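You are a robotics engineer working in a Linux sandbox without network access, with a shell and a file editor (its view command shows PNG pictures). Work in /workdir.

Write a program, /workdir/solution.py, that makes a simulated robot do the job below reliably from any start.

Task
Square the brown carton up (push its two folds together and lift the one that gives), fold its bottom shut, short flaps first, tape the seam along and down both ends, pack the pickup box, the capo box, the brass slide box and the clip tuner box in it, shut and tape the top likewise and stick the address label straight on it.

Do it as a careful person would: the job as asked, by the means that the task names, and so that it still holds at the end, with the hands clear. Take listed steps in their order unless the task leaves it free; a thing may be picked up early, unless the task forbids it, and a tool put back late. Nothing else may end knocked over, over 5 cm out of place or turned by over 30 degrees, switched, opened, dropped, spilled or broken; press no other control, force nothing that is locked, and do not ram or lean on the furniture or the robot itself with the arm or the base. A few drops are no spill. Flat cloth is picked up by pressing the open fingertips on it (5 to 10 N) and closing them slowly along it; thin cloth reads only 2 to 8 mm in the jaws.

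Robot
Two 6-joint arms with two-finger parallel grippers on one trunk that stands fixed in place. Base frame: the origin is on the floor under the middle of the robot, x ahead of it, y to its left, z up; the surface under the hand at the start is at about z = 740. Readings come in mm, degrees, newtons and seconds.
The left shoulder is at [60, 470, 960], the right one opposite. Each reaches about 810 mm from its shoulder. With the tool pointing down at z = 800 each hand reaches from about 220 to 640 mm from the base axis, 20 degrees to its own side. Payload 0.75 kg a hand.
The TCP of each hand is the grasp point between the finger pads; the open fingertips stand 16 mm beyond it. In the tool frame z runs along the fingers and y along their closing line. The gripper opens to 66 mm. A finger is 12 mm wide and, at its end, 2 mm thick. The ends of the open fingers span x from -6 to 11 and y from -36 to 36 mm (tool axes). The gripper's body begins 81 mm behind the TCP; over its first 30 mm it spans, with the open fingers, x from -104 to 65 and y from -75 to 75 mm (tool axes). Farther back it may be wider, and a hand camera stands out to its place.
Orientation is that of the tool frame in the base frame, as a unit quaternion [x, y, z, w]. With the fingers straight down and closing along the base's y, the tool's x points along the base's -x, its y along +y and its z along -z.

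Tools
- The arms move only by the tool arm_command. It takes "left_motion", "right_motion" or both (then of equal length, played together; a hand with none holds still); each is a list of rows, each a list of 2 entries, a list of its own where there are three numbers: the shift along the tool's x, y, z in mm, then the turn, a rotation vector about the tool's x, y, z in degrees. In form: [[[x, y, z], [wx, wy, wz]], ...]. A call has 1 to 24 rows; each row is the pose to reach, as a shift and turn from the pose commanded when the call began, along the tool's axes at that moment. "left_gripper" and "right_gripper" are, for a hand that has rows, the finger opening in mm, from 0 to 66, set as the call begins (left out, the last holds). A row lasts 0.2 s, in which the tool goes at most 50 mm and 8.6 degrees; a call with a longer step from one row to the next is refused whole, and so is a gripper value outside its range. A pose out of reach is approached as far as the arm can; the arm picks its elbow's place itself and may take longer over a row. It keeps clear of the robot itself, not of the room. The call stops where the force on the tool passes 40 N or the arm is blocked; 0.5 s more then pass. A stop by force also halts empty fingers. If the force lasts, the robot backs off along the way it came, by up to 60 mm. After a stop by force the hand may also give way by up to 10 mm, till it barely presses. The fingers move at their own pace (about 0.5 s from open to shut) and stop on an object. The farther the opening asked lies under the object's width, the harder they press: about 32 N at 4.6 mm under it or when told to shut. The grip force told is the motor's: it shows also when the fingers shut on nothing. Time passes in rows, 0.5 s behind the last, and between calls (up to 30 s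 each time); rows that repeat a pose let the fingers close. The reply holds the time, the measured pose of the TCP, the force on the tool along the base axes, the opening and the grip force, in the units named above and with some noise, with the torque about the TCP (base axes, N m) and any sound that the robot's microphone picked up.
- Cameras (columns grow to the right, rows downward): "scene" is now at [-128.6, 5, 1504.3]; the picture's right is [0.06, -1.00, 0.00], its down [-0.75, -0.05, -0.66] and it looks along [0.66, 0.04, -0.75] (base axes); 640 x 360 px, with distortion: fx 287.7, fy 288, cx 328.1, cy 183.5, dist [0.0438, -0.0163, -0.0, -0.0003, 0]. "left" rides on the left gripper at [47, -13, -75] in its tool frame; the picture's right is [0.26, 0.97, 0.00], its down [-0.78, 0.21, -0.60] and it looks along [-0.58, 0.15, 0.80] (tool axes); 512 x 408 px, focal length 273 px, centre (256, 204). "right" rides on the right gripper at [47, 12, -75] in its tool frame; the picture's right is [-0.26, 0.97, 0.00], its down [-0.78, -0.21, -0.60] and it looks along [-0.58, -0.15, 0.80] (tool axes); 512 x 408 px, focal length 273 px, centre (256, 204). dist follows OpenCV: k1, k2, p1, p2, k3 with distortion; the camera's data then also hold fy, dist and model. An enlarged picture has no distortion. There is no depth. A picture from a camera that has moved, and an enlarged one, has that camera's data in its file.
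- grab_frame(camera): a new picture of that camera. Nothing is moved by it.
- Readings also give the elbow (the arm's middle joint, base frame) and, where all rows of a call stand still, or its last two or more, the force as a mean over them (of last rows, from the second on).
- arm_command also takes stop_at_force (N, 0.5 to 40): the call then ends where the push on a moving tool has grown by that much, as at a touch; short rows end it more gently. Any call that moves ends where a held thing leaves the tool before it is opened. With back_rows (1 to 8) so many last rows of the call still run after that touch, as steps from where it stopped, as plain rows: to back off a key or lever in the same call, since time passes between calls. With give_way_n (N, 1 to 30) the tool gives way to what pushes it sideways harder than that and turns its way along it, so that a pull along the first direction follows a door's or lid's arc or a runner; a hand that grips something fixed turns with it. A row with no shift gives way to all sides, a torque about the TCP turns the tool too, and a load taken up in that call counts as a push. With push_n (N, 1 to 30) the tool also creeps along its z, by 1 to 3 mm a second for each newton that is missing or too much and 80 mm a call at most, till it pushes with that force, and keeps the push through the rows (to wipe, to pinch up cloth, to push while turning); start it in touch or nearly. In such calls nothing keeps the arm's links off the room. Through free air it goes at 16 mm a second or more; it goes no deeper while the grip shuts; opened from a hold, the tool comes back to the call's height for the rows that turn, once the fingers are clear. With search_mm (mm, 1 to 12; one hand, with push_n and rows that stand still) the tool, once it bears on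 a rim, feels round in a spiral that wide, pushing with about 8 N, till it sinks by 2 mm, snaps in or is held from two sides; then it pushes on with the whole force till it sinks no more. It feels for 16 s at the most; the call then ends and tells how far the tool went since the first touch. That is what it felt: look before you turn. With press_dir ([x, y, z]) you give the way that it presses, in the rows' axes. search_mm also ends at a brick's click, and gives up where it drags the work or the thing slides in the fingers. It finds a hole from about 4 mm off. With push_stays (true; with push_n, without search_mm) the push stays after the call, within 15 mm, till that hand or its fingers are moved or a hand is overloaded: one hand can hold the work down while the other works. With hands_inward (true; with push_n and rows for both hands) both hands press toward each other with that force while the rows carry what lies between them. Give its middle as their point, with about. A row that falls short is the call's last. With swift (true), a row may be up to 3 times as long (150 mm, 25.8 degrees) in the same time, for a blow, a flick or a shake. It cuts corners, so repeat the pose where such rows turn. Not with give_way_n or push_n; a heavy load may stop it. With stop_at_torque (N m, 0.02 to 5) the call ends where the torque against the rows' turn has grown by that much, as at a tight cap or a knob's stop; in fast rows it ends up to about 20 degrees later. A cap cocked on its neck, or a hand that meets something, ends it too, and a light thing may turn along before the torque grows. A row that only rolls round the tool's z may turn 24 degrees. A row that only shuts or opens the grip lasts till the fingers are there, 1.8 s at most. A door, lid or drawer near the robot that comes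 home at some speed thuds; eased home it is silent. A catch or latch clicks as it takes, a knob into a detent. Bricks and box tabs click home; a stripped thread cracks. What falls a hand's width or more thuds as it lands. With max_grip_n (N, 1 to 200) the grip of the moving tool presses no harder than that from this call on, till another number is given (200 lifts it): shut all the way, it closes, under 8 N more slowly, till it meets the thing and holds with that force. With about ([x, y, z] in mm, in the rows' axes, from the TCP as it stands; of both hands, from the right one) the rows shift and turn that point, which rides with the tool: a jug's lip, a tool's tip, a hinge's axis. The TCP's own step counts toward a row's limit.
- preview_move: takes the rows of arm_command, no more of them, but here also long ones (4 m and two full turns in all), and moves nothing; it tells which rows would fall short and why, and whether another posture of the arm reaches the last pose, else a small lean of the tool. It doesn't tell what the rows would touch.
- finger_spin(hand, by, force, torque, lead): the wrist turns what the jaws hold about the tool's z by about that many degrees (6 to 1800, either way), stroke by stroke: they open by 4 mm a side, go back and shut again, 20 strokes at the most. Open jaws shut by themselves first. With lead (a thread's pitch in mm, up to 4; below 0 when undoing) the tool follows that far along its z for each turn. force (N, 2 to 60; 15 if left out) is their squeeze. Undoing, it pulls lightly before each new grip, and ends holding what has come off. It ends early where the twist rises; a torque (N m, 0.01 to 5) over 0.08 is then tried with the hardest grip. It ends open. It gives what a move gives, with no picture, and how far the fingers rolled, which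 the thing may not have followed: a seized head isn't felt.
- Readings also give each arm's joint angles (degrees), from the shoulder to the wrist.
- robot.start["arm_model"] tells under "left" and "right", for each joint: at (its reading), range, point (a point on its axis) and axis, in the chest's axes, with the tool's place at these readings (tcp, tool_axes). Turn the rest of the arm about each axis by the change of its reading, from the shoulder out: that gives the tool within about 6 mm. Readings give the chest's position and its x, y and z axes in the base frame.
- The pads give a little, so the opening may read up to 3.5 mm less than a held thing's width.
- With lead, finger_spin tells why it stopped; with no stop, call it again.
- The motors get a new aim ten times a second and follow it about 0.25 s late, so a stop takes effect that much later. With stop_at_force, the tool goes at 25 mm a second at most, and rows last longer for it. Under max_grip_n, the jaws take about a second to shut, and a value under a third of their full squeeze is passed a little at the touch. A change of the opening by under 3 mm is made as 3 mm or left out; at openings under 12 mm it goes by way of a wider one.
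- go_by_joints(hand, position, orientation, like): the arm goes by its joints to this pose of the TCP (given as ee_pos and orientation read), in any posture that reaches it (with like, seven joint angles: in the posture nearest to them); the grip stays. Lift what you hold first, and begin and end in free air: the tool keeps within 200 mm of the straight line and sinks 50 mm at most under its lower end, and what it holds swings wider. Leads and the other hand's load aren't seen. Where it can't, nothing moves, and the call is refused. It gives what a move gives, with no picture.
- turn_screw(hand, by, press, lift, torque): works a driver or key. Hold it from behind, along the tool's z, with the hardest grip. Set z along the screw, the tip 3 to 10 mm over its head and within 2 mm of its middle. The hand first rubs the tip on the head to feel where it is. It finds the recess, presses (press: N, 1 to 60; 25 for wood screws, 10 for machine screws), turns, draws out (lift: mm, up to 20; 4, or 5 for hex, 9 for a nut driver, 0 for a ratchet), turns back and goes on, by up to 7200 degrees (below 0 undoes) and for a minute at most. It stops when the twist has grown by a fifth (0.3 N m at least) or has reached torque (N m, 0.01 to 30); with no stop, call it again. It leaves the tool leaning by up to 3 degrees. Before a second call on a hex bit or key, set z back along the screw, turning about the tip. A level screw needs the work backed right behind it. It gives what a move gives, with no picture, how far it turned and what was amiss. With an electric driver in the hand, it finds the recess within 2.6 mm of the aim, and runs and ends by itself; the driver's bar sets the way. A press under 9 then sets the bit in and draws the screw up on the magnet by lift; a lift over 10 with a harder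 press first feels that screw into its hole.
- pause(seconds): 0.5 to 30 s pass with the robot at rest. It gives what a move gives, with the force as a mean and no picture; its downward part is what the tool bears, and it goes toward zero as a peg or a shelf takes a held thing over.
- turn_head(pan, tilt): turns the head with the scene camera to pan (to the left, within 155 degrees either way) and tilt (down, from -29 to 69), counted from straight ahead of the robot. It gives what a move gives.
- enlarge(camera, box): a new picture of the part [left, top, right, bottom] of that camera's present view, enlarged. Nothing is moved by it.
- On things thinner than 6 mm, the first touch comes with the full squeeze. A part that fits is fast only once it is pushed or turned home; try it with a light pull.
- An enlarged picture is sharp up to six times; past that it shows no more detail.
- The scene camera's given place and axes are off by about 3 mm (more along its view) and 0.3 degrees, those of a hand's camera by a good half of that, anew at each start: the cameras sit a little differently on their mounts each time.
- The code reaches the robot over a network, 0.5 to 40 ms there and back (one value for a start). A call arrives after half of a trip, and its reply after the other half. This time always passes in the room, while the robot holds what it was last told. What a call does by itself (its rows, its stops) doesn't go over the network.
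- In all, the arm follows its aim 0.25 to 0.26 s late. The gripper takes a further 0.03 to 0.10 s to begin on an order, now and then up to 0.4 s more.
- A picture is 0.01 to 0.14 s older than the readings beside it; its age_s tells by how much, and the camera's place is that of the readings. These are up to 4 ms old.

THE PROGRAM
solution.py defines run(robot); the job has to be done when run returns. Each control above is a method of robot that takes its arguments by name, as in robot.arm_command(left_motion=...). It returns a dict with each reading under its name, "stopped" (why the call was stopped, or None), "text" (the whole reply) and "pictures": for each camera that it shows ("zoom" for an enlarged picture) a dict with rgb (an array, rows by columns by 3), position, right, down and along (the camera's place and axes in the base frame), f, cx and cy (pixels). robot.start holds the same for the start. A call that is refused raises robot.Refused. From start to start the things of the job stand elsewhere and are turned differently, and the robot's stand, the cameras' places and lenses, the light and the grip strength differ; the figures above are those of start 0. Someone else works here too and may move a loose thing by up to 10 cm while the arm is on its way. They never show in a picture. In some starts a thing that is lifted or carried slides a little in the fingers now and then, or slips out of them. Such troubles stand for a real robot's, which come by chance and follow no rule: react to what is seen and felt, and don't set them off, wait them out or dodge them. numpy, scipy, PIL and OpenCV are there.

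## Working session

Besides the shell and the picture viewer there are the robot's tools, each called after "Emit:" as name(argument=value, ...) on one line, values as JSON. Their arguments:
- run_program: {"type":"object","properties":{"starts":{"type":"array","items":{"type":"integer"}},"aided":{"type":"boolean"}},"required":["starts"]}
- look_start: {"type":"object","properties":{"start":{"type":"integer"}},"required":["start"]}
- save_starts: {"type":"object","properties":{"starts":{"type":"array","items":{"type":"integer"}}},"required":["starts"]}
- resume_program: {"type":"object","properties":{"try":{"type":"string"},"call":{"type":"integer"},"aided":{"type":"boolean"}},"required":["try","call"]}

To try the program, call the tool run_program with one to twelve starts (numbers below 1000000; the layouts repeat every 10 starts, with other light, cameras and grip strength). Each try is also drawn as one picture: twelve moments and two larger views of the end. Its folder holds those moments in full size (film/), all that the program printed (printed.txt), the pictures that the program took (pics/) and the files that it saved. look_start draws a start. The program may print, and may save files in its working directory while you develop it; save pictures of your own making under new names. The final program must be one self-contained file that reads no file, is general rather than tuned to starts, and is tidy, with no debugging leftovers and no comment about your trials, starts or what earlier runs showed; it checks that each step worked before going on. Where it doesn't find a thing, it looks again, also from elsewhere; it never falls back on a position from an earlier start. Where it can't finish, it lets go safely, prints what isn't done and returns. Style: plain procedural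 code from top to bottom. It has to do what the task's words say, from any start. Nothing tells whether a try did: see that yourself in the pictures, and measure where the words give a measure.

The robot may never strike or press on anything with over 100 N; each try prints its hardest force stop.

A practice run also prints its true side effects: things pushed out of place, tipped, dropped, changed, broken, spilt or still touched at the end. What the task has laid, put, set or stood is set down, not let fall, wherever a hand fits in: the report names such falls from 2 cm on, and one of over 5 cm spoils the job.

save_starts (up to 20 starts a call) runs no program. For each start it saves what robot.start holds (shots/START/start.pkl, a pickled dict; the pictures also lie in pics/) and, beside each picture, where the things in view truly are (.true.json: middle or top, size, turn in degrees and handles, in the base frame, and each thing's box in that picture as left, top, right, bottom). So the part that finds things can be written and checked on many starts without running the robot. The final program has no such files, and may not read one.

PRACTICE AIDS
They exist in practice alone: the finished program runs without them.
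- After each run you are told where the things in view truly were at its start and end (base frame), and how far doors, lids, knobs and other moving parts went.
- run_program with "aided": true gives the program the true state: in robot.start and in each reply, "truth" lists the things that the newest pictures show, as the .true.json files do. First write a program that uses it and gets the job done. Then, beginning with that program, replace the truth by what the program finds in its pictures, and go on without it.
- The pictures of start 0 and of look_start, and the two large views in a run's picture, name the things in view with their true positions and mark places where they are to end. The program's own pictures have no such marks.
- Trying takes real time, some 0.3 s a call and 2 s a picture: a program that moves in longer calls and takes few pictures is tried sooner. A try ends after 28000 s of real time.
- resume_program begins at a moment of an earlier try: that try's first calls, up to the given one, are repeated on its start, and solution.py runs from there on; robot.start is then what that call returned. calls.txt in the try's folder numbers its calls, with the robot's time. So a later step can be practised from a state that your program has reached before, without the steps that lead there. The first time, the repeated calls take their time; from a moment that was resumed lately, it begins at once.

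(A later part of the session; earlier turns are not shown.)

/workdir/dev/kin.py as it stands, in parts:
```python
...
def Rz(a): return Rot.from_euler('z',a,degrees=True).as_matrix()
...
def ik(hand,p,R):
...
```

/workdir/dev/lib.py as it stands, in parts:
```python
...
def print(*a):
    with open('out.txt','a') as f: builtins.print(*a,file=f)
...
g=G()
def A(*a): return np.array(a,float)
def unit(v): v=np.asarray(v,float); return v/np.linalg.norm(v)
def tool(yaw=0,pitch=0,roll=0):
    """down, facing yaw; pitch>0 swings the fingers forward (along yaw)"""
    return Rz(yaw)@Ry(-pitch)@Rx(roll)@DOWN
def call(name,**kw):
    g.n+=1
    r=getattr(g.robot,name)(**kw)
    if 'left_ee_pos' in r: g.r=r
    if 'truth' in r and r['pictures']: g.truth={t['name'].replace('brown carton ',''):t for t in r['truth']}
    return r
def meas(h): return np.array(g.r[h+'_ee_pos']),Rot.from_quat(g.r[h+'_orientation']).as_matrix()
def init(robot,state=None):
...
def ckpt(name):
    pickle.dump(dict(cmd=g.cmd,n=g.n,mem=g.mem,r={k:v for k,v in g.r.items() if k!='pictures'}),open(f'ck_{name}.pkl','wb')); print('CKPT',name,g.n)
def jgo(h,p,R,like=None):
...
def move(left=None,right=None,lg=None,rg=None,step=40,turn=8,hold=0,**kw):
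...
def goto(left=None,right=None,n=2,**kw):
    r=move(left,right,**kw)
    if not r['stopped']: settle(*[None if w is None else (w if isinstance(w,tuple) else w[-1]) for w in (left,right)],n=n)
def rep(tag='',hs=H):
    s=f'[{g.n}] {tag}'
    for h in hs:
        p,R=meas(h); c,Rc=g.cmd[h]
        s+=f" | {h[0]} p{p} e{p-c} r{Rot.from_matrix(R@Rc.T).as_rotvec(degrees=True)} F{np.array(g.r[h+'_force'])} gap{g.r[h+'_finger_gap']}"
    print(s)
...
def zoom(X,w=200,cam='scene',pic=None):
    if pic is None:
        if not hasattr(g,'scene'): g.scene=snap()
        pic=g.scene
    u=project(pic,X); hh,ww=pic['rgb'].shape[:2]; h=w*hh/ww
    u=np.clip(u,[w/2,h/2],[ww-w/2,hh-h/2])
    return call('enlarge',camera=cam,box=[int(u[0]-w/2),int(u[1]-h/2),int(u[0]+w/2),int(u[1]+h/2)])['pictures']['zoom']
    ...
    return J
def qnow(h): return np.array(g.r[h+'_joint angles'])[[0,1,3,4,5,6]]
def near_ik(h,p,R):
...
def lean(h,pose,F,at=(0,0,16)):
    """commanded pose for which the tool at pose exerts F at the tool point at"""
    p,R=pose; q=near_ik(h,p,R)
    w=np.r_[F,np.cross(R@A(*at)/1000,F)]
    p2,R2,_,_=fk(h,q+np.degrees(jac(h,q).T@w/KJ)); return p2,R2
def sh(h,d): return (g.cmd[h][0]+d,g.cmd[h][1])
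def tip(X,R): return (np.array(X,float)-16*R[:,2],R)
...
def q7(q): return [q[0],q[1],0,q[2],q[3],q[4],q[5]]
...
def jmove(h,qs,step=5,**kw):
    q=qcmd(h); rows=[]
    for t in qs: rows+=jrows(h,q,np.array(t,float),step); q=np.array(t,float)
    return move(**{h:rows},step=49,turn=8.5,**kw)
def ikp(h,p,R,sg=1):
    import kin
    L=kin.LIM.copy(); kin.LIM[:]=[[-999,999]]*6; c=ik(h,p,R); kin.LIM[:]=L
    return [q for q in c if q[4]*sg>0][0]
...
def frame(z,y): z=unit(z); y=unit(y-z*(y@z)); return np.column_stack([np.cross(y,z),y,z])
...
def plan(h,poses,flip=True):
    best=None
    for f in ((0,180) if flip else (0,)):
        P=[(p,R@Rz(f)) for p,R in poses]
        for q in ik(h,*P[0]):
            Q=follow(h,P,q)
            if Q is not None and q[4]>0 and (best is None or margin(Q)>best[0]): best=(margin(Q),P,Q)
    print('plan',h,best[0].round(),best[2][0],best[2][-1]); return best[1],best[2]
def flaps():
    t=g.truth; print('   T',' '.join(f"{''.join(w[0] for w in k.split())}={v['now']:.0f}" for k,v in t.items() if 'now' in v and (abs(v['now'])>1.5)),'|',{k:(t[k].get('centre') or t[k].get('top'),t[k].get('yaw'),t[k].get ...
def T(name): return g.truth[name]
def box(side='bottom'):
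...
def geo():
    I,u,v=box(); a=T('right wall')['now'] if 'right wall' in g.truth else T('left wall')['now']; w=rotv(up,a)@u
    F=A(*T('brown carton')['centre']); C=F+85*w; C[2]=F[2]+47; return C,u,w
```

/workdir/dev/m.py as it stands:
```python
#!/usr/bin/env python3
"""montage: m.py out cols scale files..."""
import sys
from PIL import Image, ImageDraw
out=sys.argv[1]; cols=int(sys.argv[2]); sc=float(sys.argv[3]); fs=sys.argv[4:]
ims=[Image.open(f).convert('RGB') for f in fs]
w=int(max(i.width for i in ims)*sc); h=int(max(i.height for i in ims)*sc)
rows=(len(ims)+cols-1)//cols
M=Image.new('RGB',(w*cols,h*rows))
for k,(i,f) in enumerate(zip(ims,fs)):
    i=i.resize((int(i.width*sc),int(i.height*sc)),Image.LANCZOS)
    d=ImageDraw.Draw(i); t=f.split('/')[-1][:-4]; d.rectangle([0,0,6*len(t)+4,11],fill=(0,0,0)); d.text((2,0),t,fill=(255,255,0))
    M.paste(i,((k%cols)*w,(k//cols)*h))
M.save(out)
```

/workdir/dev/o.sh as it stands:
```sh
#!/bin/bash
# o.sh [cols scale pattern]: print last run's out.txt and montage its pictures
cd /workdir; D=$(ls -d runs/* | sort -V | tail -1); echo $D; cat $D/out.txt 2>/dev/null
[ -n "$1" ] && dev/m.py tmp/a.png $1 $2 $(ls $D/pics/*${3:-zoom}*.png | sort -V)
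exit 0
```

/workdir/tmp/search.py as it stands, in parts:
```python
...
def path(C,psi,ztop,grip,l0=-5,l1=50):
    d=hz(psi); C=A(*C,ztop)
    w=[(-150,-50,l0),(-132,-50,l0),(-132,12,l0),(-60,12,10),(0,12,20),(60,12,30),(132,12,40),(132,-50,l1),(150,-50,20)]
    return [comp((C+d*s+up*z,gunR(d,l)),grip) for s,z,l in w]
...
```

```bash
cd /workdir; dev/o.sh 5 0.4 | cut -c1-230
```

```text
runs/037_start0
   T lw=85 bw=95 rw=85 | {'brown carton': ([382.0, -134.0, 876.0], -40.0, 90), 'inside': ([438.0, -68.0, 921.0], -40.0, None)} []
plan left 3.0 [60.  29.8 55.4 -1.7 90.1 19.9] [ 60.4  31.4  77.6 -13.3  45.3  27.6]
plan right 30.0 [ 26.5  29.4  59.8  13.1  69.2 -25.2] [ 29.3  31.3  78.4  28.9  54.7 -30.6]
[97] before | l p[ 323.    26.5 1015.4] e[ 2.8  2.7 -5.6] r[ 1.  -0.   0.5] F[-6.  10.3 -4.2] gap59.5 | r p[ 556.4 -177.9 1017.4] e[-1.9 -2.4  4.6] r[ 0.6 -0.4 -0. ] F[-2.6 -1.1  0.1] gap0.0
   T rw=85 lw=85 bw=95 | {'brown carton': ([382.0, -134.0, 876.0], -40.0, 90), 'inside': ([438.0, -68.0, 921.0], -40.0, None)} []
CKPT ready 98
[99]  | l p[340.    3.5 999. ] e[-2.3 -1.8 -3.1] r[ 0.8 -0.2 -0.1] F[-8.3 13.7 -2.5] gap59.5 | r p[ 543.1 -164.3  993.4] e[ 6.6 -7.1 -0.5] r[ 0.3 -0.  -0.8] F[12.2  4.8  4.1] gap0.0
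   T rbf=6 lbf=4 rw=85 lw=85 bw=95 | {'brown carton': ([382.0, -134.0, 876.0], -40.0, 90), 'inside': ([438.0, -68.0, 921.0], -40.0, None)} []
[101]  | l p[350.7 -10.3 988.4] e[-5.  -4.3 -0.5] r[ 0.5  0.3 -0.9] F[-6.7  7.2  2.8] gap59.5 | r p[ 534.8 -158.4  983.4] e[ 11.9 -12.5   2.7] r[-0.  -0.8 -1.2] F[11.2  3.3  4.5] gap0.0
   T rbf=16 lbf=17 rw=85 lw=85 bw=95 | {'brown carton': ([382.0, -134.0, 876.0], -40.0, 90), 'inside': ([438.0, -68.0, 921.0], -40.0, None)} []
[103]  | l p[359.5 -17.5 966.4] e[ -5.7  -3.6 -13. ] r[ 1.7  1.2 -0.8] F[ 1.6 -8.4  5.6] gap59.5 | r p[ 531.1 -157.1  982.3] e[ 18.7 -20.1  10.8] r[-0.1 -2.4 -2.4] F[ 9.2 -2.4  7. ] gap0.0
   T rbf=27 lbf=17 lw=75 rw=75 bbf=-5 fbf=-2 bw=105 | {'brown carton': ([379.0, -165.0, 876.0], -28.0, 90), 'inside': ([420.0, -89.0, 921.0], -28.0, None)} []
[105]  | l p[354.6 -32.6 952.2] e[-19.8 -11.   -3.8] r[ 1.2  1.2 -2.2] F[-7.8  1.6  6.9] gap59.2 | r p[ 528.4 -151.9  976.5] e[ 26.4 -23.6  27.5] r[ 1.6 -4.1 -3.5] F[13.8 -2.1 15.6] gap0.0
   T rbf=43 lbf=17 lw=67 rw=67 bbf=-19 bw=113 fbf=-5 | {'brown carton': ([376.0, -179.0, 876.0], -21.0, 90)} []
[107]  | l p[355.4 -37.9 941.3] e[-21.4 -14.2   3.1] r[ 0.6  0.6 -2.7] F[-9.8  4.   6.9] gap58.9 | r p[ 527.9 -147.5  970.2] e[ 28.3 -21.2  39. ] r[ 2.9 -4.7 -3.7] F[ 9.  -4.4 21.6] gap0.0
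   T rbf=54 lbf=11 lw=63 rw=63 bbf=-32 bw=117 fbf=-4 | {'brown carton': ([376.0, -186.0, 876.0], -17.0, 90)} []
[109]  | l p[356.1 -34.4 931.6] e[-15.4 -15.2  19.4] r[-1.5 -0.5 -1.8] F[-8.6  6.9 19.3] gap59.5 | r p[ 532.1 -143.2  968.1] e[ 27.2 -12.4  62.9] r[ 4.5 -6.7 -3.1] F[-0.8 -8.6 31.6] gap0.0
   T rbf=57 lbf=6 lw=65 rw=65 bbf=-32 bw=115 fbf=-6 btf=6 | {'brown carton': ([385.0, -183.0, 876.0], -17.0, 90)} []
   T rbf=30 lbf=6 bbf=-15 rw=70 lw=70 bw=110 | {'brown carton': ([329.0, -182.0, 876.0], -26.0, 90), 'inside': ([367.0, -105.0, 921.0], -26.0, None)} []
CKPT short 112
```

View /workdir/tmp/a.png

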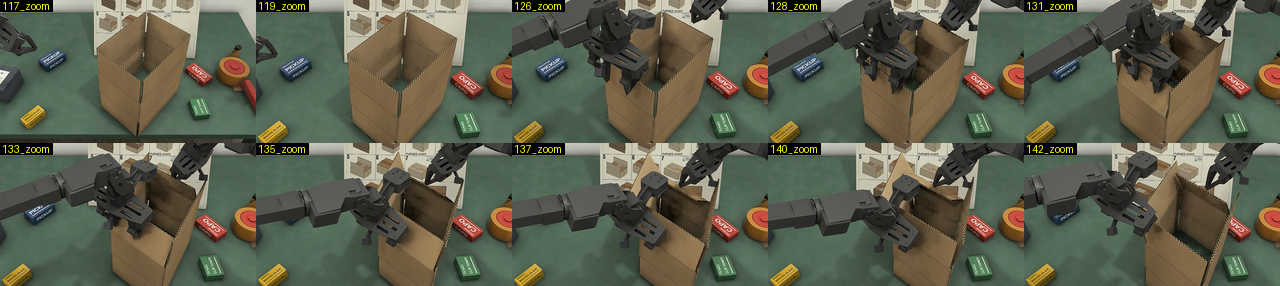

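```bash
cd /workdir
cat >> dev/lib.py <<'E'
def ramp(h,Hg,d,sl,end,look,t0=48,L=28,V=4,stops=(20,40,60,90)):
    n=lambda a:up*np.cos(np.radians(a))+d*np.sin(np.radians(a))
    c=np.sqrt(1-sl@sl); sg=np.sign(np.cross(d,-up)@-sl)
    def pose(a,dz=0):
        t=np.interp(a,[40,100],[t0,0]); R=frame(-n(t)*c+sl,sg*n(t+90)); b=max(a,t+22)
        return tip(Hg+85*n(a)-L*n(b)-3*n(b+90)+up*dz,R)
    As=list(range(0,end+1,5))
    P,Q=plan(h,[pose(0,25)]+[pose(a) for a in As],flip=False)
    jmove(h,[ikp(h,P[0][0]+A(0,0,40)-unit(sl)*60,P[0][1]),Q[0]],**{h[0]+'g':0})
    goto(**{h:P[0]}); off=g.cmd[h][0]-P[0][0]-3*up; rep('ready',[h]); look()
    way=[lean(h,(p[0]+off,p[1]),-up*V+d*1.5) for p in P[1:]]
    i=0
    for s in list(stops)+[end]:
        j=As.index(s)+1
        if j>i: move(**{h:way[i:j]},step=8,hold=1); rep(str(s),[h]); look()
        i=j
    move(**{h:[sh(h,up*60),sh(h,up*160-unit(sl)*50)]},step=15); look()
E
cat > solution.py <<'E'
import sys; sys.path.insert(0,'/workdir/dev')
from lib import *
def look(): zoom(A(450,-30,920),240); flaps()
def run(robot):
    init(robot,'/workdir/runs/029_start0/ck_stand.pkl'); look()
    C,u,v=geo(); ramp('right',C+119*u+25*v,-np.cross(v,up),v*.45,120,look); ckpt('one')
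    C,u,v=geo(); ramp('right',C-119*u+25*v,np.cross(v,up),v*.45,120,look)
    move(right=sh('right',A(-50,-250,30))); look(); ckpt('short')
E
```

```text
(no output)
```

Emit:
resume_program(try="029_start0", call=90, aided=true)

```text
start 0: the program ran to its end; ended at 144 s after 39 calls; force stops 0; side effects: none; picture: runs/038_start0/film.png
truly, at the start (base frame, mm): brown carton middle [452.0, 88.0, 742.0], turned -81.0 degrees; pickup box middle [623.0, 274.0, 758.0], turned -42.0 degrees; brown carton inside top [408.0, 81.0, 828.0], turned -81.0 degrees; capo box middle [549.0, -303.0, 753.0], turned 36.0 degrees; brass slide box middle [365.0, 306.0, 757.0], turned -17.0 degrees; clip tuner box middle [388.0, -270.0, 755.0], turned 7.0 degrees; address label middle [459.0, 448.0, 815.0], turned -105.0 degrees; brown carton back bottom flap middle [385.0, -94.0, 752.0], turned to 0.0 degrees (shut 90.0, open 0.0); brown carton left bottom flap middle [358.0, 109.0, 749.0], turned to 0.0 degrees (shut 90.0, open 0.0); brown carton front bottom flap middle [359.0, 74.0, 742.0], turned to 0.0 degrees (shut 90.0, open 0.0); brown carton left wall middle [447.0, 123.0, 749.0], turned to 2.0 degrees (shut 90.0, open 0.0); brown carton back wall middle [477.0, -80.0, 752.0], turned to 178.0 degrees (shut 90.0, open 0.0); label feeder middle [484.0, 441.0, 777.0], turned -105.0 degrees; brown carton left top flap middle [536.0, 136.0, 749.0], turned to 0.0 degrees (shut 90.0, open 0.0); brown carton front top flap middle [545.0, 102.0, 742.0], turned to 0.0 degrees (shut 90.0, open 0.0); brown carton back top flap middle [570.0, -66.0, 752.0], turned to 0.0 degrees (shut 90.0, open 0.0)
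truly, at the end (base frame, mm): brown carton middle [385.0, -143.0, 876.0], turned -42.0 degrees; pickup box middle [623.0, 274.0, 758.0], turned -42.0 degrees; brown carton inside top [443.0, -79.0, 921.0], turned -42.0 degrees; capo box middle [549.0, -303.0, 753.0], turned 36.0 degrees; brass slide box middle [353.0, 288.0, 757.0], turned -40.0 degrees; clip tuner box middle [388.0, -270.0, 755.0], turned 7.0 degrees; address label middle [459.0, 448.0, 815.0], turned -105.0 degrees; brown carton front bottom flap middle [385.0, -142.0, 970.0], turned to 0.7 degrees (shut 90.0, open 0.0); brown carton left bottom flap middle [383.0, -25.0, 944.0], turned to 61.6 degrees (shut 90.0, open 0.0); brown carton right bottom flap middle [509.0, -137.0, 945.0], turned to 59.3 degrees (shut 90.0, open 0.0); brown carton left wall middle [356.0, 1.0, 876.0], turned to 87.8 degrees (shut 90.0, open 0.0); brown carton back bottom flap middle [507.0, -18.0, 970.0], turned to -1.4 degrees (shut 90.0, open 0.0); brown carton right wall middle [536.0, -163.0, 876.0], turned to 87.8 degrees (shut 90.0, open 0.0); brown carton back wall middle [506.0, -18.0, 876.0], turned to 92.2 degrees (shut 90.0, open 0.0); brown carton front top flap middle [386.0, -142.0, 783.0], turned to 1.4 degrees (shut 90.0, open 0.0); brown carton left top flap middle [356.0, 1.0, 787.0], turned to 0.0 degrees (shut 90.0, open 0.0)
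truly, parts that move: brown carton back bottom flap turns from 90 (shut) to 0 (open) degrees: 0 at the start, -1.6 to 0 on the way, -1.4 at the end; brown carton left bottom flap turns from 90 (shut) to 0 (open) degrees: 0 at the start, 0 to 118.6 on the way, 61.6 at the end; brown carton front bottom flap turns from 90 (shut) to 0 (open) degrees: 0 at the start, 0 to 1.1 on the way, 0.7 at the end; brown carton left wall turns from 90 (shut) to 0 (open) degrees: 2 at the start, 2 to 90.1 on the way, 87.8 at the end; brown carton back wall turns from 90 (shut) to 0 (open) degrees: 178 at the start, 89.9 to 178 on the way, 92.2 at the end; brown carton left top flap turns from 90 (shut) to 0 (open) degrees: 0 at the start, 0 to 0 on the way, 0 at the end; brown carton front top flap turns from 90 (shut) to 0 (open) degrees: 0 at the start, 0 to 1.6 on the way, 1.4 at the end; brown carton back top flap turns from 90 (shut) to 0 (open) degrees: 0 at the start, 0 to 3.4 on the way, 3.4 at the end
```

```bash
cd /workdir; dev/o.sh 6 0.33 | cut -c1-130
```

```text
runs/038_start0
   T lw=85 bw=95 rw=85 | {'brown carton': ([382.0, -134.0, 876.0], -40.0, 90), 'inside': ([438.0, -68.0, 921.0], -40.0, None)} []
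plan right 39.0 [ 45.8  27.4  70.9 -51.8  58.4   7.8] [38.3 31.4 77.1  4.4 45.  -9.3]
[97] ready | r p[ 557.8 -149.1 1035.5] e[-5.7 -0.3  2.3] r[ 0.4 -0.3  0.3] F[-7.2 -5.7 -1.3] gap0.0
   T rw=85 bw=95 | {'brown carton': ([382.0, -134.0, 876.0], -40.0, 90), 'inside': ([438.0, -68.0, 921.0], -40.0, None)} []
[99] 20 | r p[ 545.1 -132.6 1010.6] e[ 7.7 -9.6 19.7] r[ 1.  -2.2 -0.9] F[ 2.1 -1.2  7.7] gap0.0
   T rbf=12 rw=85 bw=95 lw=85 | {'brown carton': ([383.0, -134.0, 876.0], -40.0, 90), 'inside': ([439.0, -67.0, 921.0], -40.0, Non
[101] 40 | r p[ 523.9 -108.1  996.6] e[ 5.  -2.7 20.3] r[ 1.3 -2.1 -0.3] F[ 0.5 -0.1  7.4] gap0.0
   T rbf=36 rw=85 bw=95 lw=85 btf=2 | {'brown carton': ([385.0, -132.0, 876.0], -40.0, 90), 'inside': ([440.0, -65.0, 921.0], -40.
[103] 60 | r p[506.1 -91.  960.7] e[0.1 2.5 8.7] r[ 0.6 -1.4  0.1] F[4.  6.4 5.2] gap0.0
   T rbf=69 bbf=-2 bw=93 rw=87 lw=87 btf=2 | {'brown carton': ([388.0, -134.0, 876.0], -40.0, 90), 'inside': ([445.0, -68.0, 921.0
[105] 90 | r p[503.2 -90.5 930.4] e[0.  1.2 4.2] r[ 0.2 -0.6 -0.1] F[0.4 1.4 2.1] gap0.0
   T rbf=97 bw=92 rw=88 lw=88 | {'brown carton': ([388.0, -137.0, 876.0], -41.0, 90), 'inside': ([444.0, -71.0, 921.0], -41.0, Non
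[107] 120 | r p[509.5 -92.8 911.4] e[ 0.8  4.9 13.9] r[ 1.  -1.4  0.1] F[1.1 1.6 5.5] gap0.0
   T rbf=114 rw=88 bw=92 btf=2 lw=88 | {'brown carton': ([388.0, -134.0, 876.0], -41.0, 90), 'inside': ([444.0, -69.0, 921.0], -41
   T rbf=59 rw=89 bw=91 lw=89 ftf=2 | {'brown carton': ([384.0, -142.0, 876.0], -43.0, 90), 'inside': ([443.0, -78.0, 921.0], -43.
CKPT one 110
plan right 42.0 [45.7 24.  76.5 52.7 56.7 -9.4] [53.6 28.4 82.3 -5.1 42.9 10.6]
[114] ready | r p[ 356.1   25.3 1035.2] e[-0.9 -2.8 -1.8] r[-0.1 -0.4 -0.3] F[-7.3 -7.1 -1.4] gap0.0
   T lw=89 bw=91 rbf=59 ftf=2 | {'brown carton': ([384.0, -142.0, 876.0], -43.0, 90), 'inside': ([443.0, -78.0, 921.0], -43.0, Non
[116] 20 | r p[ 376.9   10.1 1016.6] e[-6.1  7.3 21.5] r[ 2.2 -1.6  0.2] F[ 2.4  4.7 10.3] gap0.0
   T lbf=17 lw=89 bw=91 rbf=59 rw=89 | {'brown carton': ([385.0, -141.0, 876.0], -43.0, 90), 'inside': ([444.0, -77.0, 921.0], -43
[118] 40 | r p[402.2 -13.7 997.1] e[ 1.2  1.6 16.6] r[ 1.5 -1.7 -0.4] F[1.9 2.2 7.1] gap0.0
   T lbf=44 lw=89 bw=91 rbf=59 rw=89 | {'brown carton': ([385.0, -141.0, 876.0], -43.0, 90), 'inside': ([444.0, -77.0, 921.0], -43
[120] 60 | r p[412.8 -26.9 963.4] e[-0.2  1.   7.2] r[ 1.1 -0.5  0.1] F[0.8 0.  3. ] gap0.0
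   T lbf=70 lw=89 bw=91 rbf=59 rw=89 | {'brown carton': ([384.0, -141.0, 876.0], -43.0, 90), 'inside': ([443.0, -78.0, 921.0], -43
[122] 90 | r p[411.9 -28.6 938.4] e[-3.   2.1  8. ] r[ 0.7 -0.6  0.3] F[-0.5 -0.8  3. ] gap0.0
   T lbf=94 lw=89 bw=91 rbf=59 | {'brown carton': ([387.0, -142.0, 876.0], -43.0, 90), 'inside': ([445.0, -79.0, 921.0], -43.0, No
[124] 120 | r p[411.3 -22.9 915.1] e[ 2.4  2.4 13.4] r[ 1.2 -1.3  0. ] F[0.9 0.9 7.2] gap0.0
   T lbf=119 lw=90 bw=90 rbf=59 btf=3 | {'brown carton': ([392.0, -142.0, 876.0], -43.0, 90), 'inside': ([451.0, -79.0, 921.0], -4
   T lbf=62 lw=88 rbf=59 bw=92 rw=88 | {'brown carton': ([385.0, -143.0, 876.0], -42.0, 90), 'inside': ([443.0, -79.0, 921.0], -42
   T lbf=62 rbf=59 lw=88 rw=88 bw=92 | {'brown carton': ([385.0, -143.0, 876.0], -42.0, 90), 'inside': ([443.0, -79.0, 921.0], -42
CKPT short 129
```

View /workdir/tmp/a.png

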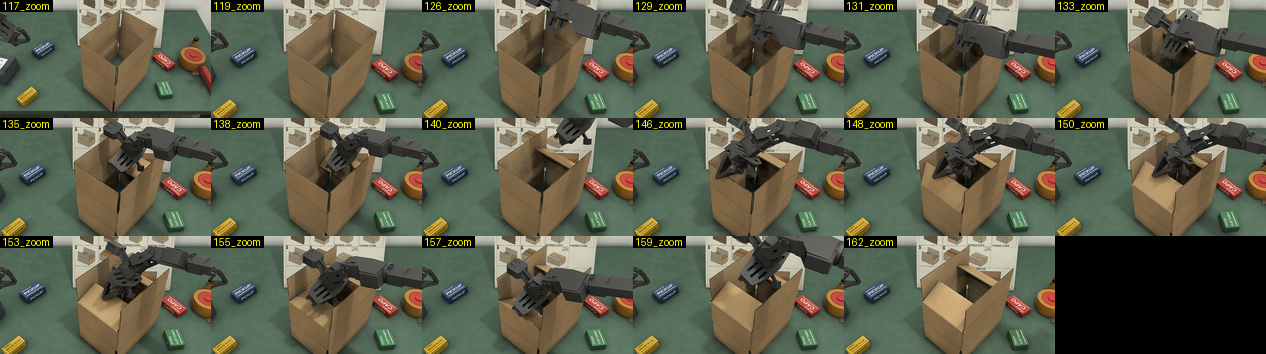

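```bash
cd /workdir
sed -i 's/|{k:(t\[k\].get/|{k:(t[k].get/' dev/lib.py
python3 - <<'E'
s=open('/workdir/dev/lib.py').read()
i=s.index('def flaps():'); j=s.index('def T(name)')
s=s[:i]+'''def flaps():
    t=g.truth; c=t.get('brown carton',{}); print('   T',' '.join(f"{''.join(w[0] for w in k.split())}={v['now']:.0f}" for k,v in t.items() if 'now' in v and (abs(v['now'])>1.5) and k not in('left wall','back wall')),'|',c.get('centre'),c.get('yaw'),c.get('tilt'),*[v for k,v in t.items() if 'tape' in k and 'gun' not in k])
'''+s[j:]
open('/workdir/dev/lib.py','w').write(s)
E
cat > solution.py <<'E'
import sys; sys.path.insert(0,'/workdir/dev')
from lib import *
def look(): zoom(A(450,-30,920),200); flaps()
def run(robot):
    init(robot,'/workdir/runs/038_start0/ck_short.pkl'); look()
    C,u,v=geo(); ramp('left',C+85*v-50*u+4*up,-np.cross(up,u),u*.65,90,look,V=6,stops=(20,40,60)); ckpt('one')
    C,u,v=geo(); ramp('left',C-85*v-50*u+4*up,np.cross(up,u),u*.7,90,look,V=6,stops=(20,40,60))
    move(left=sh('left',A(-50,150,30))); look(); ckpt('long')
E
```

```text
(no output)
```

Emit:
resume_program(try="038_start0", call=129, aided=true)

```text
start 0: the program ran to its end; ended at 182 s after 34 calls; force stops 0; side effects: none; picture: runs/039_start0/film.png
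truly, at the start (base frame, mm): brown carton middle [452.0, 88.0, 742.0], turned -81.0 degrees; pickup box middle [623.0, 274.0, 758.0], turned -42.0 degrees; brown carton inside top [408.0, 81.0, 828.0], turned -81.0 degrees; capo box middle [549.0, -303.0, 753.0], turned 36.0 degrees; brass slide box middle [365.0, 306.0, 757.0], turned -17.0 degrees; clip tuner box middle [388.0, -270.0, 755.0], turned 7.0 degrees; address label middle [459.0, 448.0, 815.0], turned -105.0 degrees; brown carton back bottom flap middle [385.0, -94.0, 752.0], turned to 0.0 degrees (shut 90.0, open 0.0); brown carton left bottom flap middle [358.0, 109.0, 749.0], turned to 0.0 degrees (shut 90.0, open 0.0); brown carton front bottom flap middle [359.0, 74.0, 742.0], turned to 0.0 degrees (shut 90.0, open 0.0); brown carton left wall middle [447.0, 123.0, 749.0], turned to 2.0 degrees (shut 90.0, open 0.0); brown carton back wall middle [477.0, -80.0, 752.0], turned to 178.0 degrees (shut 90.0, open 0.0); label feeder middle [484.0, 441.0, 777.0], turned -105.0 degrees; brown carton left top flap middle [536.0, 136.0, 749.0], turned to 0.0 degrees (shut 90.0, open 0.0); brown carton front top flap middle [545.0, 102.0, 742.0], turned to 0.0 degrees (shut 90.0, open 0.0); brown carton back top flap middle [570.0, -66.0, 752.0], turned to 0.0 degrees (shut 90.0, open 0.0)
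truly, at the end (base frame, mm): brown carton middle [378.0, -146.0, 876.0], turned -41.0 degrees; pickup box middle [623.0, 274.0, 758.0], turned -42.0 degrees; brown carton inside top [435.0, -81.0, 921.0], turned -41.0 degrees; capo box middle [549.0, -303.0, 753.0], turned 36.0 degrees; brass slide box middle [353.0, 288.0, 757.0], turned -40.0 degrees; clip tuner box middle [385.0, -275.0, 755.0], turned 5.0 degrees; address label middle [459.0, 448.0, 815.0], turned -105.0 degrees; brown carton front bottom flap middle [378.0, -145.0, 970.0], turned to 1.5 degrees (shut 90.0, open 0.0); brown carton left bottom flap middle [373.0, -25.0, 944.0], turned to 61.4 degrees (shut 90.0, open 0.0); brown carton left wall middle [344.0, 0.0, 876.0], turned to 89.6 degrees (shut 90.0, open 0.0); brown carton right bottom flap middle [499.0, -137.0, 945.0], turned to 59.2 degrees (shut 90.0, open 0.0); brown carton back bottom flap middle [493.0, -17.0, 970.0], turned to 1.3 degrees (shut 90.0, open 0.0); brown carton right wall middle [527.0, -162.0, 876.0], turned to 89.6 degrees (shut 90.0, open 0.0); brown carton left top flap middle [344.0, 0.0, 786.0], turned to -0.9 degrees (shut 90.0, open 0.0); brown carton back wall middle [493.0, -16.0, 876.0], turned to 90.4 degrees (shut 90.0, open 0.0); brown carton front top flap middle [376.0, -148.0, 783.0], turned to -3.1 degrees (shut 90.0, open 0.0)
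truly, parts that move: brown carton back bottom flap turns from 90 (shut) to 0 (open) degrees: 0 at the start, -1.6 to 4.7 on the way, 1.3 at the end; brown carton left bottom flap turns from 90 (shut) to 0 (open) degrees: 0 at the start, 0 to 118.6 on the way, 61.4 at the end; brown carton front bottom flap turns from 90 (shut) to 0 (open) degrees: 0 at the start, 0 to 4.6 on the way, 1.5 at the end; brown carton left wall turns from 90 (shut) to 0 (open) degrees: 2 at the start, 2 to 90.1 on the way, 89.6 at the end; brown carton back wall turns from 90 (shut) to 0 (open) degrees: 178 at the start, 89.9 to 178 on the way, 90.4 at the end; brown carton left top flap turns from 90 (shut) to 0 (open) degrees: 0 at the start, -4.4 to 0 on the way, -0.9 at the end; brown carton front top flap turns from 90 (shut) to 0 (open) degrees: 0 at the start, -15.2 to 7.4 on the way, -3.1 at the end; brown carton back top flap turns from 90 (shut) to 0 (open) degrees: 0 at the start, -18.7 to 3.8 on the way, 3.8 at the end
```

```bash
cd /workdir; dev/o.sh 5 0.4 | cut -c1-130
```

```text
runs/039_start0
   T lbf=62 rbf=59 rw=88 | [385.0, -143.0, 876.0] -42.0 90
plan left 34.0 [ 61.2  29.5  70.4 -60.2  59.4  23.6] [ 59.6  31.   77.2 -29.2  37.5  32.5]
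[135] ready | l p[ 471.8   30.2 1034.9] e[  0.4  -6.7 -12. ] r[ 1.2  0.5 -0.1] F[ 4.  -9.2  1.5] gap0.0
   T lbf=62 rbf=59 rw=88 | [385.0, -143.0, 876.0] -42.0 90
[137] 20 | l p[ 459.1   18.6 1024.5] e[14.3  7.4 24.7] r[-0.7 -2.6  0.8] F[-3.2 10.5 14.7] gap0.0
   T bbf=3 lbf=62 rbf=59 btf=-7 rw=89 | [381.0, -154.0, 876.0] -42.0 90
[139] 40 | l p[ 448.6    3.7 1021.8] e[21.2 11.1 36.8] r[-1.4 -3.6  1.5] F[-4.8 14.6 20.5] gap0.0
   T bbf=5 lbf=62 rbf=59 btf=-19 rw=90 | [373.0, -170.0, 875.0] -42.0 91
[141] 60 | l p[ 446.8   -8.2 1017.1] e[31.9 11.7 56.8] r[-2.3 -5.8  2. ] F[ 2.2  2.8 30.6] gap0.0
   T bbf=5 lbf=62 rbf=59 btf=-18 rw=90 ltf=-2 | [368.0, -183.0, 872.0] -43.0 90
[143] 90 | l p[ 448.8  -16.2 1007.3] e[36.7  5.5 73.2] r[-5.6 -6.   2.2] F[ 7.1  1.2 37.9] gap0.0
   T bbf=5 lbf=62 rbf=59 btf=-19 rw=90 ltf=-4 | [366.0, -191.0, 872.0] -44.0 90
   T lbf=61 rbf=59 rw=88 btf=-7 | [358.0, -212.0, 876.0] -32.0 90
CKPT one 146
plan left 11.0 [70.9 38.  57.  -3.8 23.6 62.1] [ 71.6  41.3  60.8 -33.2  42.4  60.6]
[150] ready | l p[ 296.1 -197.  1031.8] e[  2.1  -4.4 -22.7] r[2.  0.4 0. ] F[  4.  -14.7   0.9] gap0.0
   T lbf=61 rbf=59 ftf=7 rw=88 | [358.0, -212.0, 876.0] -32.0 90
[152] 20 | l p[ 300.9 -176.1 1017.6] e[-14.4 -13.   15.4] r[-2.  -0.7 -1.3] F[  0.6 -11.9   9.6] gap0.0
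   T fbf=5 lbf=61 rbf=59 ftf=2 rw=90 | [359.0, -204.0, 878.0] -34.0 90
[154] 40 | l p[ 313.5 -156.7 1018.4] e[-14.5 -15.6  30.2] r[-3.4 -1.3 -1.1] F[  0.3 -11.3  14.7] gap0.0
   T fbf=5 lbf=61 rbf=59 rw=90 btf=4 | [369.0, -184.0, 876.0] -35.0 90
[156] 60 | l p[ 325.9 -141.2 1015.6] e[-12.  -16.8  51.8] r[-6.  -2.5 -1.9] F[-5.5  7.4 20.2] gap0.0
   T fbf=5 lbf=61 rbf=59 ftf=-14 rw=90 | [380.0, -168.0, 874.0] -35.0 90
[158] 90 | l p[ 327.8 -141.5 1013.6] e[-12.3 -21.3  74.8] r[-7.8 -3.7 -2.6] F[-8.3 13.5 27.6] gap0.0
   T fbf=5 lbf=61 rbf=59 ftf=-15 rw=90 | [381.0, -166.0, 874.0] -35.0 90
   T lbf=61 rbf=59 ftf=-3 rw=90 | [378.0, -146.0, 876.0] -41.0 90
   T lbf=61 rbf=59 rw=90 ftf=-3 | [378.0, -146.0, 876.0] -41.0 90
CKPT long 163
```

View /workdir/tmp/a.png

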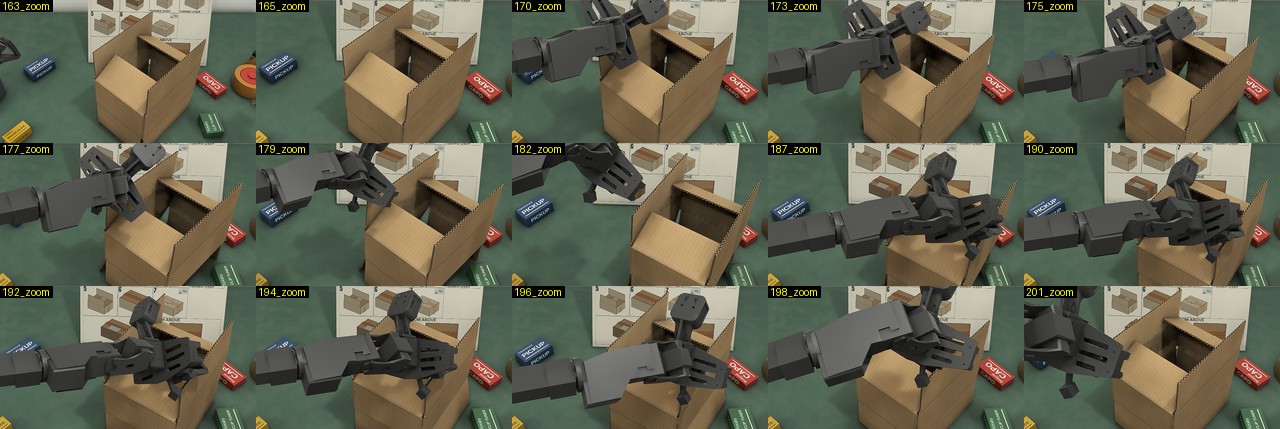

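```bash
cd /workdir
cat > solution.py <<'E'
import sys; sys.path.insert(0,'/workdir/dev')
from lib import *
def look(): zoom(A(450,-60,940),200); flaps()
def run(robot):
    init(robot,'/workdir/runs/038_start0/ck_short.pkl'); look()
    C,u,w=geo(); v=np.cross(up,u)
    def hold(z,t=38):
        n=lambda a:up*np.cos(np.radians(a))-u*np.sin(np.radians(a))
        R=frame(-n(t)*.975+v*.22,n(t+90))
        if R[:,0]@v>0: R=R@Rz(180)
        return tip(C+62*u+48*v+up*z+34.5*n(t+90),R)
    P,Q=plan('left',[hold(z) for z in (110,70,35,0)],flip=False)
    Hg=C-85*w+4*up+75*u
    n=lambda a:up*np.cos(np.radians(a))+v*np.sin(np.radians(a))
    az=np.degrees(np.arctan2(v[1],v[0]))+25
    def push(a,dz=0):
        p=np.interp(a,[30,90],[95,45]); R=tool(az,p)
        E=Hg+85*n(a); dd=np.interp(a,[45,65],[25,-18])
        under=tool(az,p-0)[:,2]*np.cos(.21)-tool(az,p)[:,0]*np.sin(.21)
        X=E+(under*dd if dd>0 else n(a)*dd)-R[:,0]*7+up*dz
        return tip(X,R)
    P2,Q2=plan('right',[push(0,25)]+[push(a) for a in range(0,91,5)],flip=False)
    jmove('left',[ikp('left',P[0][0]+A(-50,50,60),P[0][1]),Q[0]],lg=66); goto(left=P[0]); off=g.cmd['left'][0]-P[0][0]-3*up; look()
    move(left=(P[2][0]+off,P[2][1]),step=10); rep('',['left']); look()
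    move(left=lean('left',(P[3][0]+off,P[3][1]),-4*up),step=10); rep('',['left']); look(); ckpt('hold')
    jmove('right',[ikp('right',P2[0][0]+A(-30,-90,50),P2[0][1]),Q2[0]],rg=0); goto(right=P2[0]); off=g.cmd['right'][0]-P2[0][0]-3*up; rep('',['right']); look()
    way=[lean('right',(p[0]+off,p[1]),-up*5+v*1.5) for p in P2[1:]]
    move(right=way[:4],step=8,hold=1); rep('',['right']); look()
    move(right=way[4:8],step=8,hold=1); rep('',['right']); look()
    move(left=[sh('left',up*110),sh('left',up*150-u*100)],step=15); look()
    move(right=way[8:13],step=8,hold=1); rep('',['right']); look()
    move(right=way[13:],step=8,hold=1); rep('',['right']); look(); ckpt('front')
E
```

```text
(no output)
```

Emit:
resume_program(try="038_start0", call=129, aided=true)

```text
start 0: the program crashed; ended at 145 s after 2 calls; force stops 0; side effects: none; picture: runs/040_start0/film.png
truly, at the start (base frame, mm): brown carton middle [452.0, 88.0, 742.0], turned -81.0 degrees; pickup box middle [623.0, 274.0, 758.0], turned -42.0 degrees; brown carton inside top [408.0, 81.0, 828.0], turned -81.0 degrees; capo box middle [549.0, -303.0, 753.0], turned 36.0 degrees; brass slide box middle [365.0, 306.0, 757.0], turned -17.0 degrees; clip tuner box middle [388.0, -270.0, 755.0], turned 7.0 degrees; address label middle [459.0, 448.0, 815.0], turned -105.0 degrees; brown carton back bottom flap middle [385.0, -94.0, 752.0], turned to 0.0 degrees (shut 90.0, open 0.0); brown carton left bottom flap middle [358.0, 109.0, 749.0], turned to 0.0 degrees (shut 90.0, open 0.0); brown carton front bottom flap middle [359.0, 74.0, 742.0], turned to 0.0 degrees (shut 90.0, open 0.0); brown carton left wall middle [447.0, 123.0, 749.0], turned to 2.0 degrees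 (shut 90.0, open 0.0); brown carton back wall middle [477.0, -80.0, 752.0], turned to 178.0 degrees (shut 90.0, open 0.0); label feeder middle [484.0, 441.0, 777.0], turned -105.0 degrees; brown carton left top flap middle [536.0, 136.0, 749.0], turned to 0.0 degrees (shut 90.0, open 0.0); brown carton front top flap middle [545.0, 102.0, 742.0], turned to 0.0 degrees (shut 90.0, open 0.0); brown carton back top flap middle [570.0, -66.0, 752.0], turned to 0.0 degrees (shut 90.0, open 0.0)
truly, at the end (base frame, mm): brown carton middle [385.0, -143.0, 876.0], turned -42.0 degrees; pickup box middle [623.0, 274.0, 758.0], turned -42.0 degrees; brown carton inside top [443.0, -79.0, 921.0], turned -42.0 degrees; capo box middle [549.0, -303.0, 753.0], turned 36.0 degrees; brass slide box middle [353.0, 288.0, 757.0], turned -40.0 degrees; clip tuner box middle [388.0, -270.0, 755.0], turned 7.0 degrees; address label middle [459.0, 448.0, 815.0], turned -105.0 degrees; brown carton front bottom flap middle [385.0, -142.0, 970.0], turned to 0.7 degrees (shut 90.0, open 0.0); brown carton left bottom flap middle [383.0, -25.0, 944.0], turned to 61.6 degrees (shut 90.0, open 0.0); brown carton right bottom flap middle [509.0, -137.0, 945.0], turned to 59.3 degrees (shut 90.0, open 0.0); brown carton left wall middle [356.0, 1.0, 876.0], turned to 87.8 degrees (shut 90.0, open 0.0); brown carton back bottom flap middle [507.0, -18.0, 970.0], turned to -1.4 degrees (shut 90.0, open 0.0); brown carton right wall middle [536.0, -163.0, 876.0], turned to 87.8 degrees (shut 90.0, open 0.0); brown carton back wall middle [506.0, -18.0, 876.0], turned to 92.2 degrees (shut 90.0, open 0.0); brown carton front top flap middle [386.0, -142.0, 783.0], turned to 1.4 degrees (shut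 90.0, open 0.0); brown carton left top flap middle [356.0, 1.0, 787.0], turned to 0.0 degrees (shut 90.0, open 0.0)
truly, parts that move: brown carton back bottom flap turns from 90 (shut) to 0 (open) degrees: 0 at the start, -1.4 to 0 on the way, -1.4 at the end; brown carton left bottom flap turns from 90 (shut) to 0 (open) degrees: 0 at the start, 0 to 61.6 on the way, 61.6 at the end; brown carton front bottom flap turns from 90 (shut) to 0 (open) degrees: 0 at the start, 0 to 0.7 on the way, 0.7 at the end; brown carton left wall turns from 90 (shut) to 0 (open) degrees: 2 at the start, 2 to 87.8 on the way, 87.8 at the end; brown carton back wall turns from 90 (shut) to 0 (open) degrees: 178 at the start, 92.2 to 178 on the way, 92.2 at the end; brown carton left top flap turns from 90 (shut) to 0 (open) degrees: 0 at the start, 0 to 0 on the way, 0 at the end; brown carton front top flap turns from 90 (shut) to 0 (open) degrees: 0 at the start, 0 to 1.4 on the way, 1.4 at the end; brown carton back top flap turns from 90 (shut) to 0 (open) degrees: 0 at the start, 0 to 0 on the way, 0 at the end
Traceback (most recent call last):
  File "solution.py", line 12, in run
    P,Q=plan('left',[hold(z) for z in (110,70,35,0)],flip=False)
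        ~~~~^^^^^^^^^^^^^^^^^^^^^^^^^^^^^^^^^^^^^^^^^^^^^^^^^^^^
  File "/workdir/dev/lib.py", line 225, in plan
    print('plan',h,best[0].round(),best[2][0],best[2][-1]); return best[1],best[2]
                   ~~~~^^^
TypeError: 'NoneType' object is not subscriptable
```

```bash
cd /workdir; dev/o.sh 4 0.5 | cut -c1-130
```

```text
runs/040_start0
   T lbf=62 rbf=59 rw=88 | [385.0, -143.0, 876.0] -42.0 90
```

View /workdir/tmp/a.png

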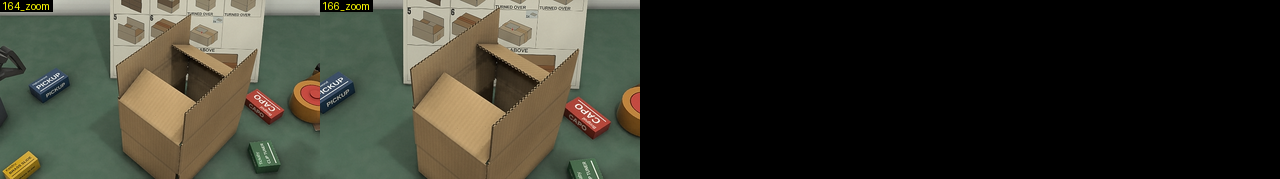

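```bash
cd /workdir; sed -i 's/pickle.dump(dict(cmd=g.cmd,n=g.n,mem=g.mem,/pickle.dump(dict(cmd=g.cmd,n=g.n,mem=g.mem,truth=getattr(g,"truth",None),/' dev/lib.py
cat > dev/dry.py <<'E'
#!/usr/bin/env python3
"""dry run of solution.py with ideal arms; argv[1] = checkpoint (for truth and joints)"""
import sys,os,pickle,runpy,builtins; sys.path.insert(0,'/workdir/dev')
os.makedirs('/tmp/dry',exist_ok=True); os.chdir('/tmp/dry')
if os.path.exists('out.txt'): os.remove('out.txt')
from lib import *
import lib
st=pickle.load(open('/workdir/shots/0/start.pkl','rb')); ck=pickle.load(open('/workdir/'+sys.argv[1],'rb'))
truth=ck.get('truth') or {'brown carton':dict(centre=[385,-143,876],yaw=-42,tilt=90),'right wall':dict(now=88),'inside':dict(top=[443,-79,921])}
class Fake:
    def __init__(s):
        s.r=dict(ck['r']); s.r['pictures']={}; s.r['stopped']=None; s.start=dict(s.r); s.cmd=dict(ck['cmd']); s.r.pop('truth',None)
    def pic(s,k): r=dict(s.r); r['pictures']={k:st['pictures']['scene']}; r['truth']=[dict(v,name=n) for n,v in truth.items()]; return r
    def grab_frame(s,camera): return s.pic(camera)
    def enlarge(s,camera,box): return s.pic('zoom')
    def pause(s,**k): return dict(s.r)
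    def turn_head(s,**k): return dict(s.r)
    def put(s,h,p,R,q=None):
        q0=np.array(s.r[h+'_joint angles'])[[0,1,3,4,5,6]] if q is None else np.array(q)[[0,1,3,4,5,6]]; c=ik(h,p,R)
        if not c: builtins.print('!! out of reach',h,p,'call',g.n); return False
        n=min(c,key=lambda x:abs(x-q0).sum())
        if q is None and abs(n-q0).max()>35: builtins.print('!! jump',h,q0,n,'call',g.n)
        s.r[h+'_joint angles']=q7(n); s.r[h+'_ee_pos']=list(p); s.r[h+'_orientation']=list(Rot.from_matrix(R).as_quat()); s.cmd[h]=(p,R); return True
    def arm_command(s,**k):
        for h in H:
            p0,R0=s.cmd[h]
            for d,w in k.get(h+'_motion',[]):
                if not s.put(h,p0+R0@d,R0@Rot.from_rotvec(w,degrees=True).as_matrix()): raise SystemExit
        return dict(s.r)
    def go_by_joints(s,hand,position,orientation,like=None):
        s.put(hand,np.array(position),Rot.from_quat(orientation).as_matrix(),like or s.r[hand+'_joint angles']); return dict(s.r)
try: runpy.run_path('/workdir/solution.py')['run'](Fake()); builtins.print('dry ok')
finally: os.system('grep -E "^(plan|watch|jstart)" out.txt')
E
chmod +x dev/dry.py
sed -i "s/P,Q=plan('left',\[hold(z) for z in (110,70,35,0)\],flip=False)/P,Q=plan('left',[(hold(z)[0]-u*b,hold(z)[1]) for z,b in ((105,25),(70,5),(35,0),(0,0))],flip=False)/; s/move(left=(P\[2\]\[0\]+off,P\[2\]\[1\]),step=10)/move(left=[(p[0]+off,p[1]) for p in P[1:3]],step=10)/; s/move(left=\[sh('left',up\*110),sh('left',up\*150-u\*100)\]/move(left=[sh('left',up*50),sh('left',up*110-u*25),sh('left',up*170-u*120)]/" solution.py; dev/dry.py runs/038_start0/ck_short.pkl 2>&1 | tail -5
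```

```text
plan left -6.0 [ 57.9  47.3  32.6 -23.9  68.1 112.9] [ 57.2  55.3  37.4 -26.5  56.2 118.4]
plan right 30.0 [  16.1   12.2  121.7  117.8   70.7 -140.2] [ 25.9  19.9  97.4  51.7  41.3 -80.9]
dry ok
```

Emit:
resume_program(try="038_start0", call=129, aided=true)

```text
start 0: the program ran to its end; ended at 180 s after 28 calls; force stops 0; side effects: parcel right bottom is still touched; parcel front bottom is still touched; picture: runs/041_start0/film.png
truly, at the start (base frame, mm): brown carton middle [452.0, 88.0, 742.0], turned -81.0 degrees; pickup box middle [623.0, 274.0, 758.0], turned -42.0 degrees; brown carton inside top [408.0, 81.0, 828.0], turned -81.0 degrees; capo box middle [549.0, -303.0, 753.0], turned 36.0 degrees; brass slide box middle [365.0, 306.0, 757.0], turned -17.0 degrees; clip tuner box middle [388.0, -270.0, 755.0], turned 7.0 degrees; address label middle [459.0, 448.0, 815.0], turned -105.0 degrees; brown carton back bottom flap middle [385.0, -94.0, 752.0], turned to 0.0 degrees (shut 90.0, open 0.0); brown carton left bottom flap middle [358.0, 109.0, 749.0], turned to 0.0 degrees (shut 90.0, open 0.0); brown carton front bottom flap middle [359.0, 74.0, 742.0], turned to 0.0 degrees (shut 90.0, open 0.0); brown carton left wall middle [447.0, 123.0, 749.0], turned to 2.0 degrees (shut 90.0, open 0.0); brown carton back wall middle [477.0, -80.0, 752.0], turned to 178.0 degrees (shut 90.0, open 0.0); label feeder middle [484.0, 441.0, 777.0], turned -105.0 degrees; brown carton left top flap middle [536.0, 136.0, 749.0], turned to 0.0 degrees (shut 90.0, open 0.0); brown carton front top flap middle [545.0, 102.0, 742.0], turned to 0.0 degrees (shut 90.0, open 0.0); brown carton back top flap middle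 [570.0, -66.0, 752.0], turned to 0.0 degrees (shut 90.0, open 0.0)
truly, at the end (base frame, mm): brown carton middle [359.0, -174.0, 876.0], turned -44.0 degrees; pickup box middle [623.0, 274.0, 758.0], turned -42.0 degrees; brown carton inside top [419.0, -112.0, 921.0], turned -44.0 degrees; capo box middle [549.0, -303.0, 753.0], turned 36.0 degrees; brass slide box middle [353.0, 288.0, 757.0], turned -40.0 degrees; clip tuner box middle [388.0, -270.0, 755.0], turned 7.0 degrees; address label middle [459.0, 448.0, 815.0], turned -105.0 degrees; brown carton right bottom flap middle [479.0, -168.0, 919.0], turned to 95.1 degrees (shut 90.0, open 0.0); brown carton right wall middle [509.0, -198.0, 876.0], turned to 87.8 degrees (shut 90.0, open 0.0); brown carton front bottom flap middle [388.0, -143.0, 930.0], turned to 86.7 degrees (shut 90.0, open 0.0); brown carton back bottom flap middle [484.0, -53.0, 970.0], turned to -1.2 degrees (shut 90.0, open 0.0); brown carton back wall middle [484.0, -54.0, 876.0], turned to 92.2 degrees (shut 90.0, open 0.0); brown carton left bottom flap middle [363.0, -60.0, 923.0], turned to 89.7 degrees (shut 90.0, open 0.0); brown carton right top flap middle [509.0, -199.0, 786.0], turned to -0.0 degrees (shut 90.0, open 0.0); brown carton back top flap middle [483.0, -54.0, 783.0], turned to 1.1 degrees (shut 90.0, open 0.0); brown carton left wall middle [334.0, -29.0, 876.0], turned to 87.8 degrees (shut 90.0, open 0.0)
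truly, parts that move: brown carton back bottom flap turns from 90 (shut) to 0 (open) degrees: 0 at the start, -1.4 to 0 on the way, -1.2 at the end; brown carton left bottom flap turns from 90 (shut) to 0 (open) degrees: 0 at the start, 0 to 93.4 on the way, 89.7 at the end; brown carton front bottom flap turns from 90 (shut) to 0 (open) degrees: 0 at the start, 0 to 86.7 on the way, 86.7 at the end; brown carton left wall turns from 90 (shut) to 0 (open) degrees: 2 at the start, 2 to 87.8 on the way, 87.8 at the end; brown carton back wall turns from 90 (shut) to 0 (open) degrees: 178 at the start, 92.2 to 178 on the way, 92.2 at the end; brown carton left top flap turns from 90 (shut) to 0 (open) degrees: 0 at the start, 0 to 0 on the way, 0 at the end; brown carton front top flap turns from 90 (shut) to 0 (open) degrees: 0 at the start, 0 to 4.9 on the way, 4.9 at the end; brown carton back top flap turns from 90 (shut) to 0 (open) degrees: 0 at the start, -0.4 to 1.2 on the way, 1.1 at the end
```

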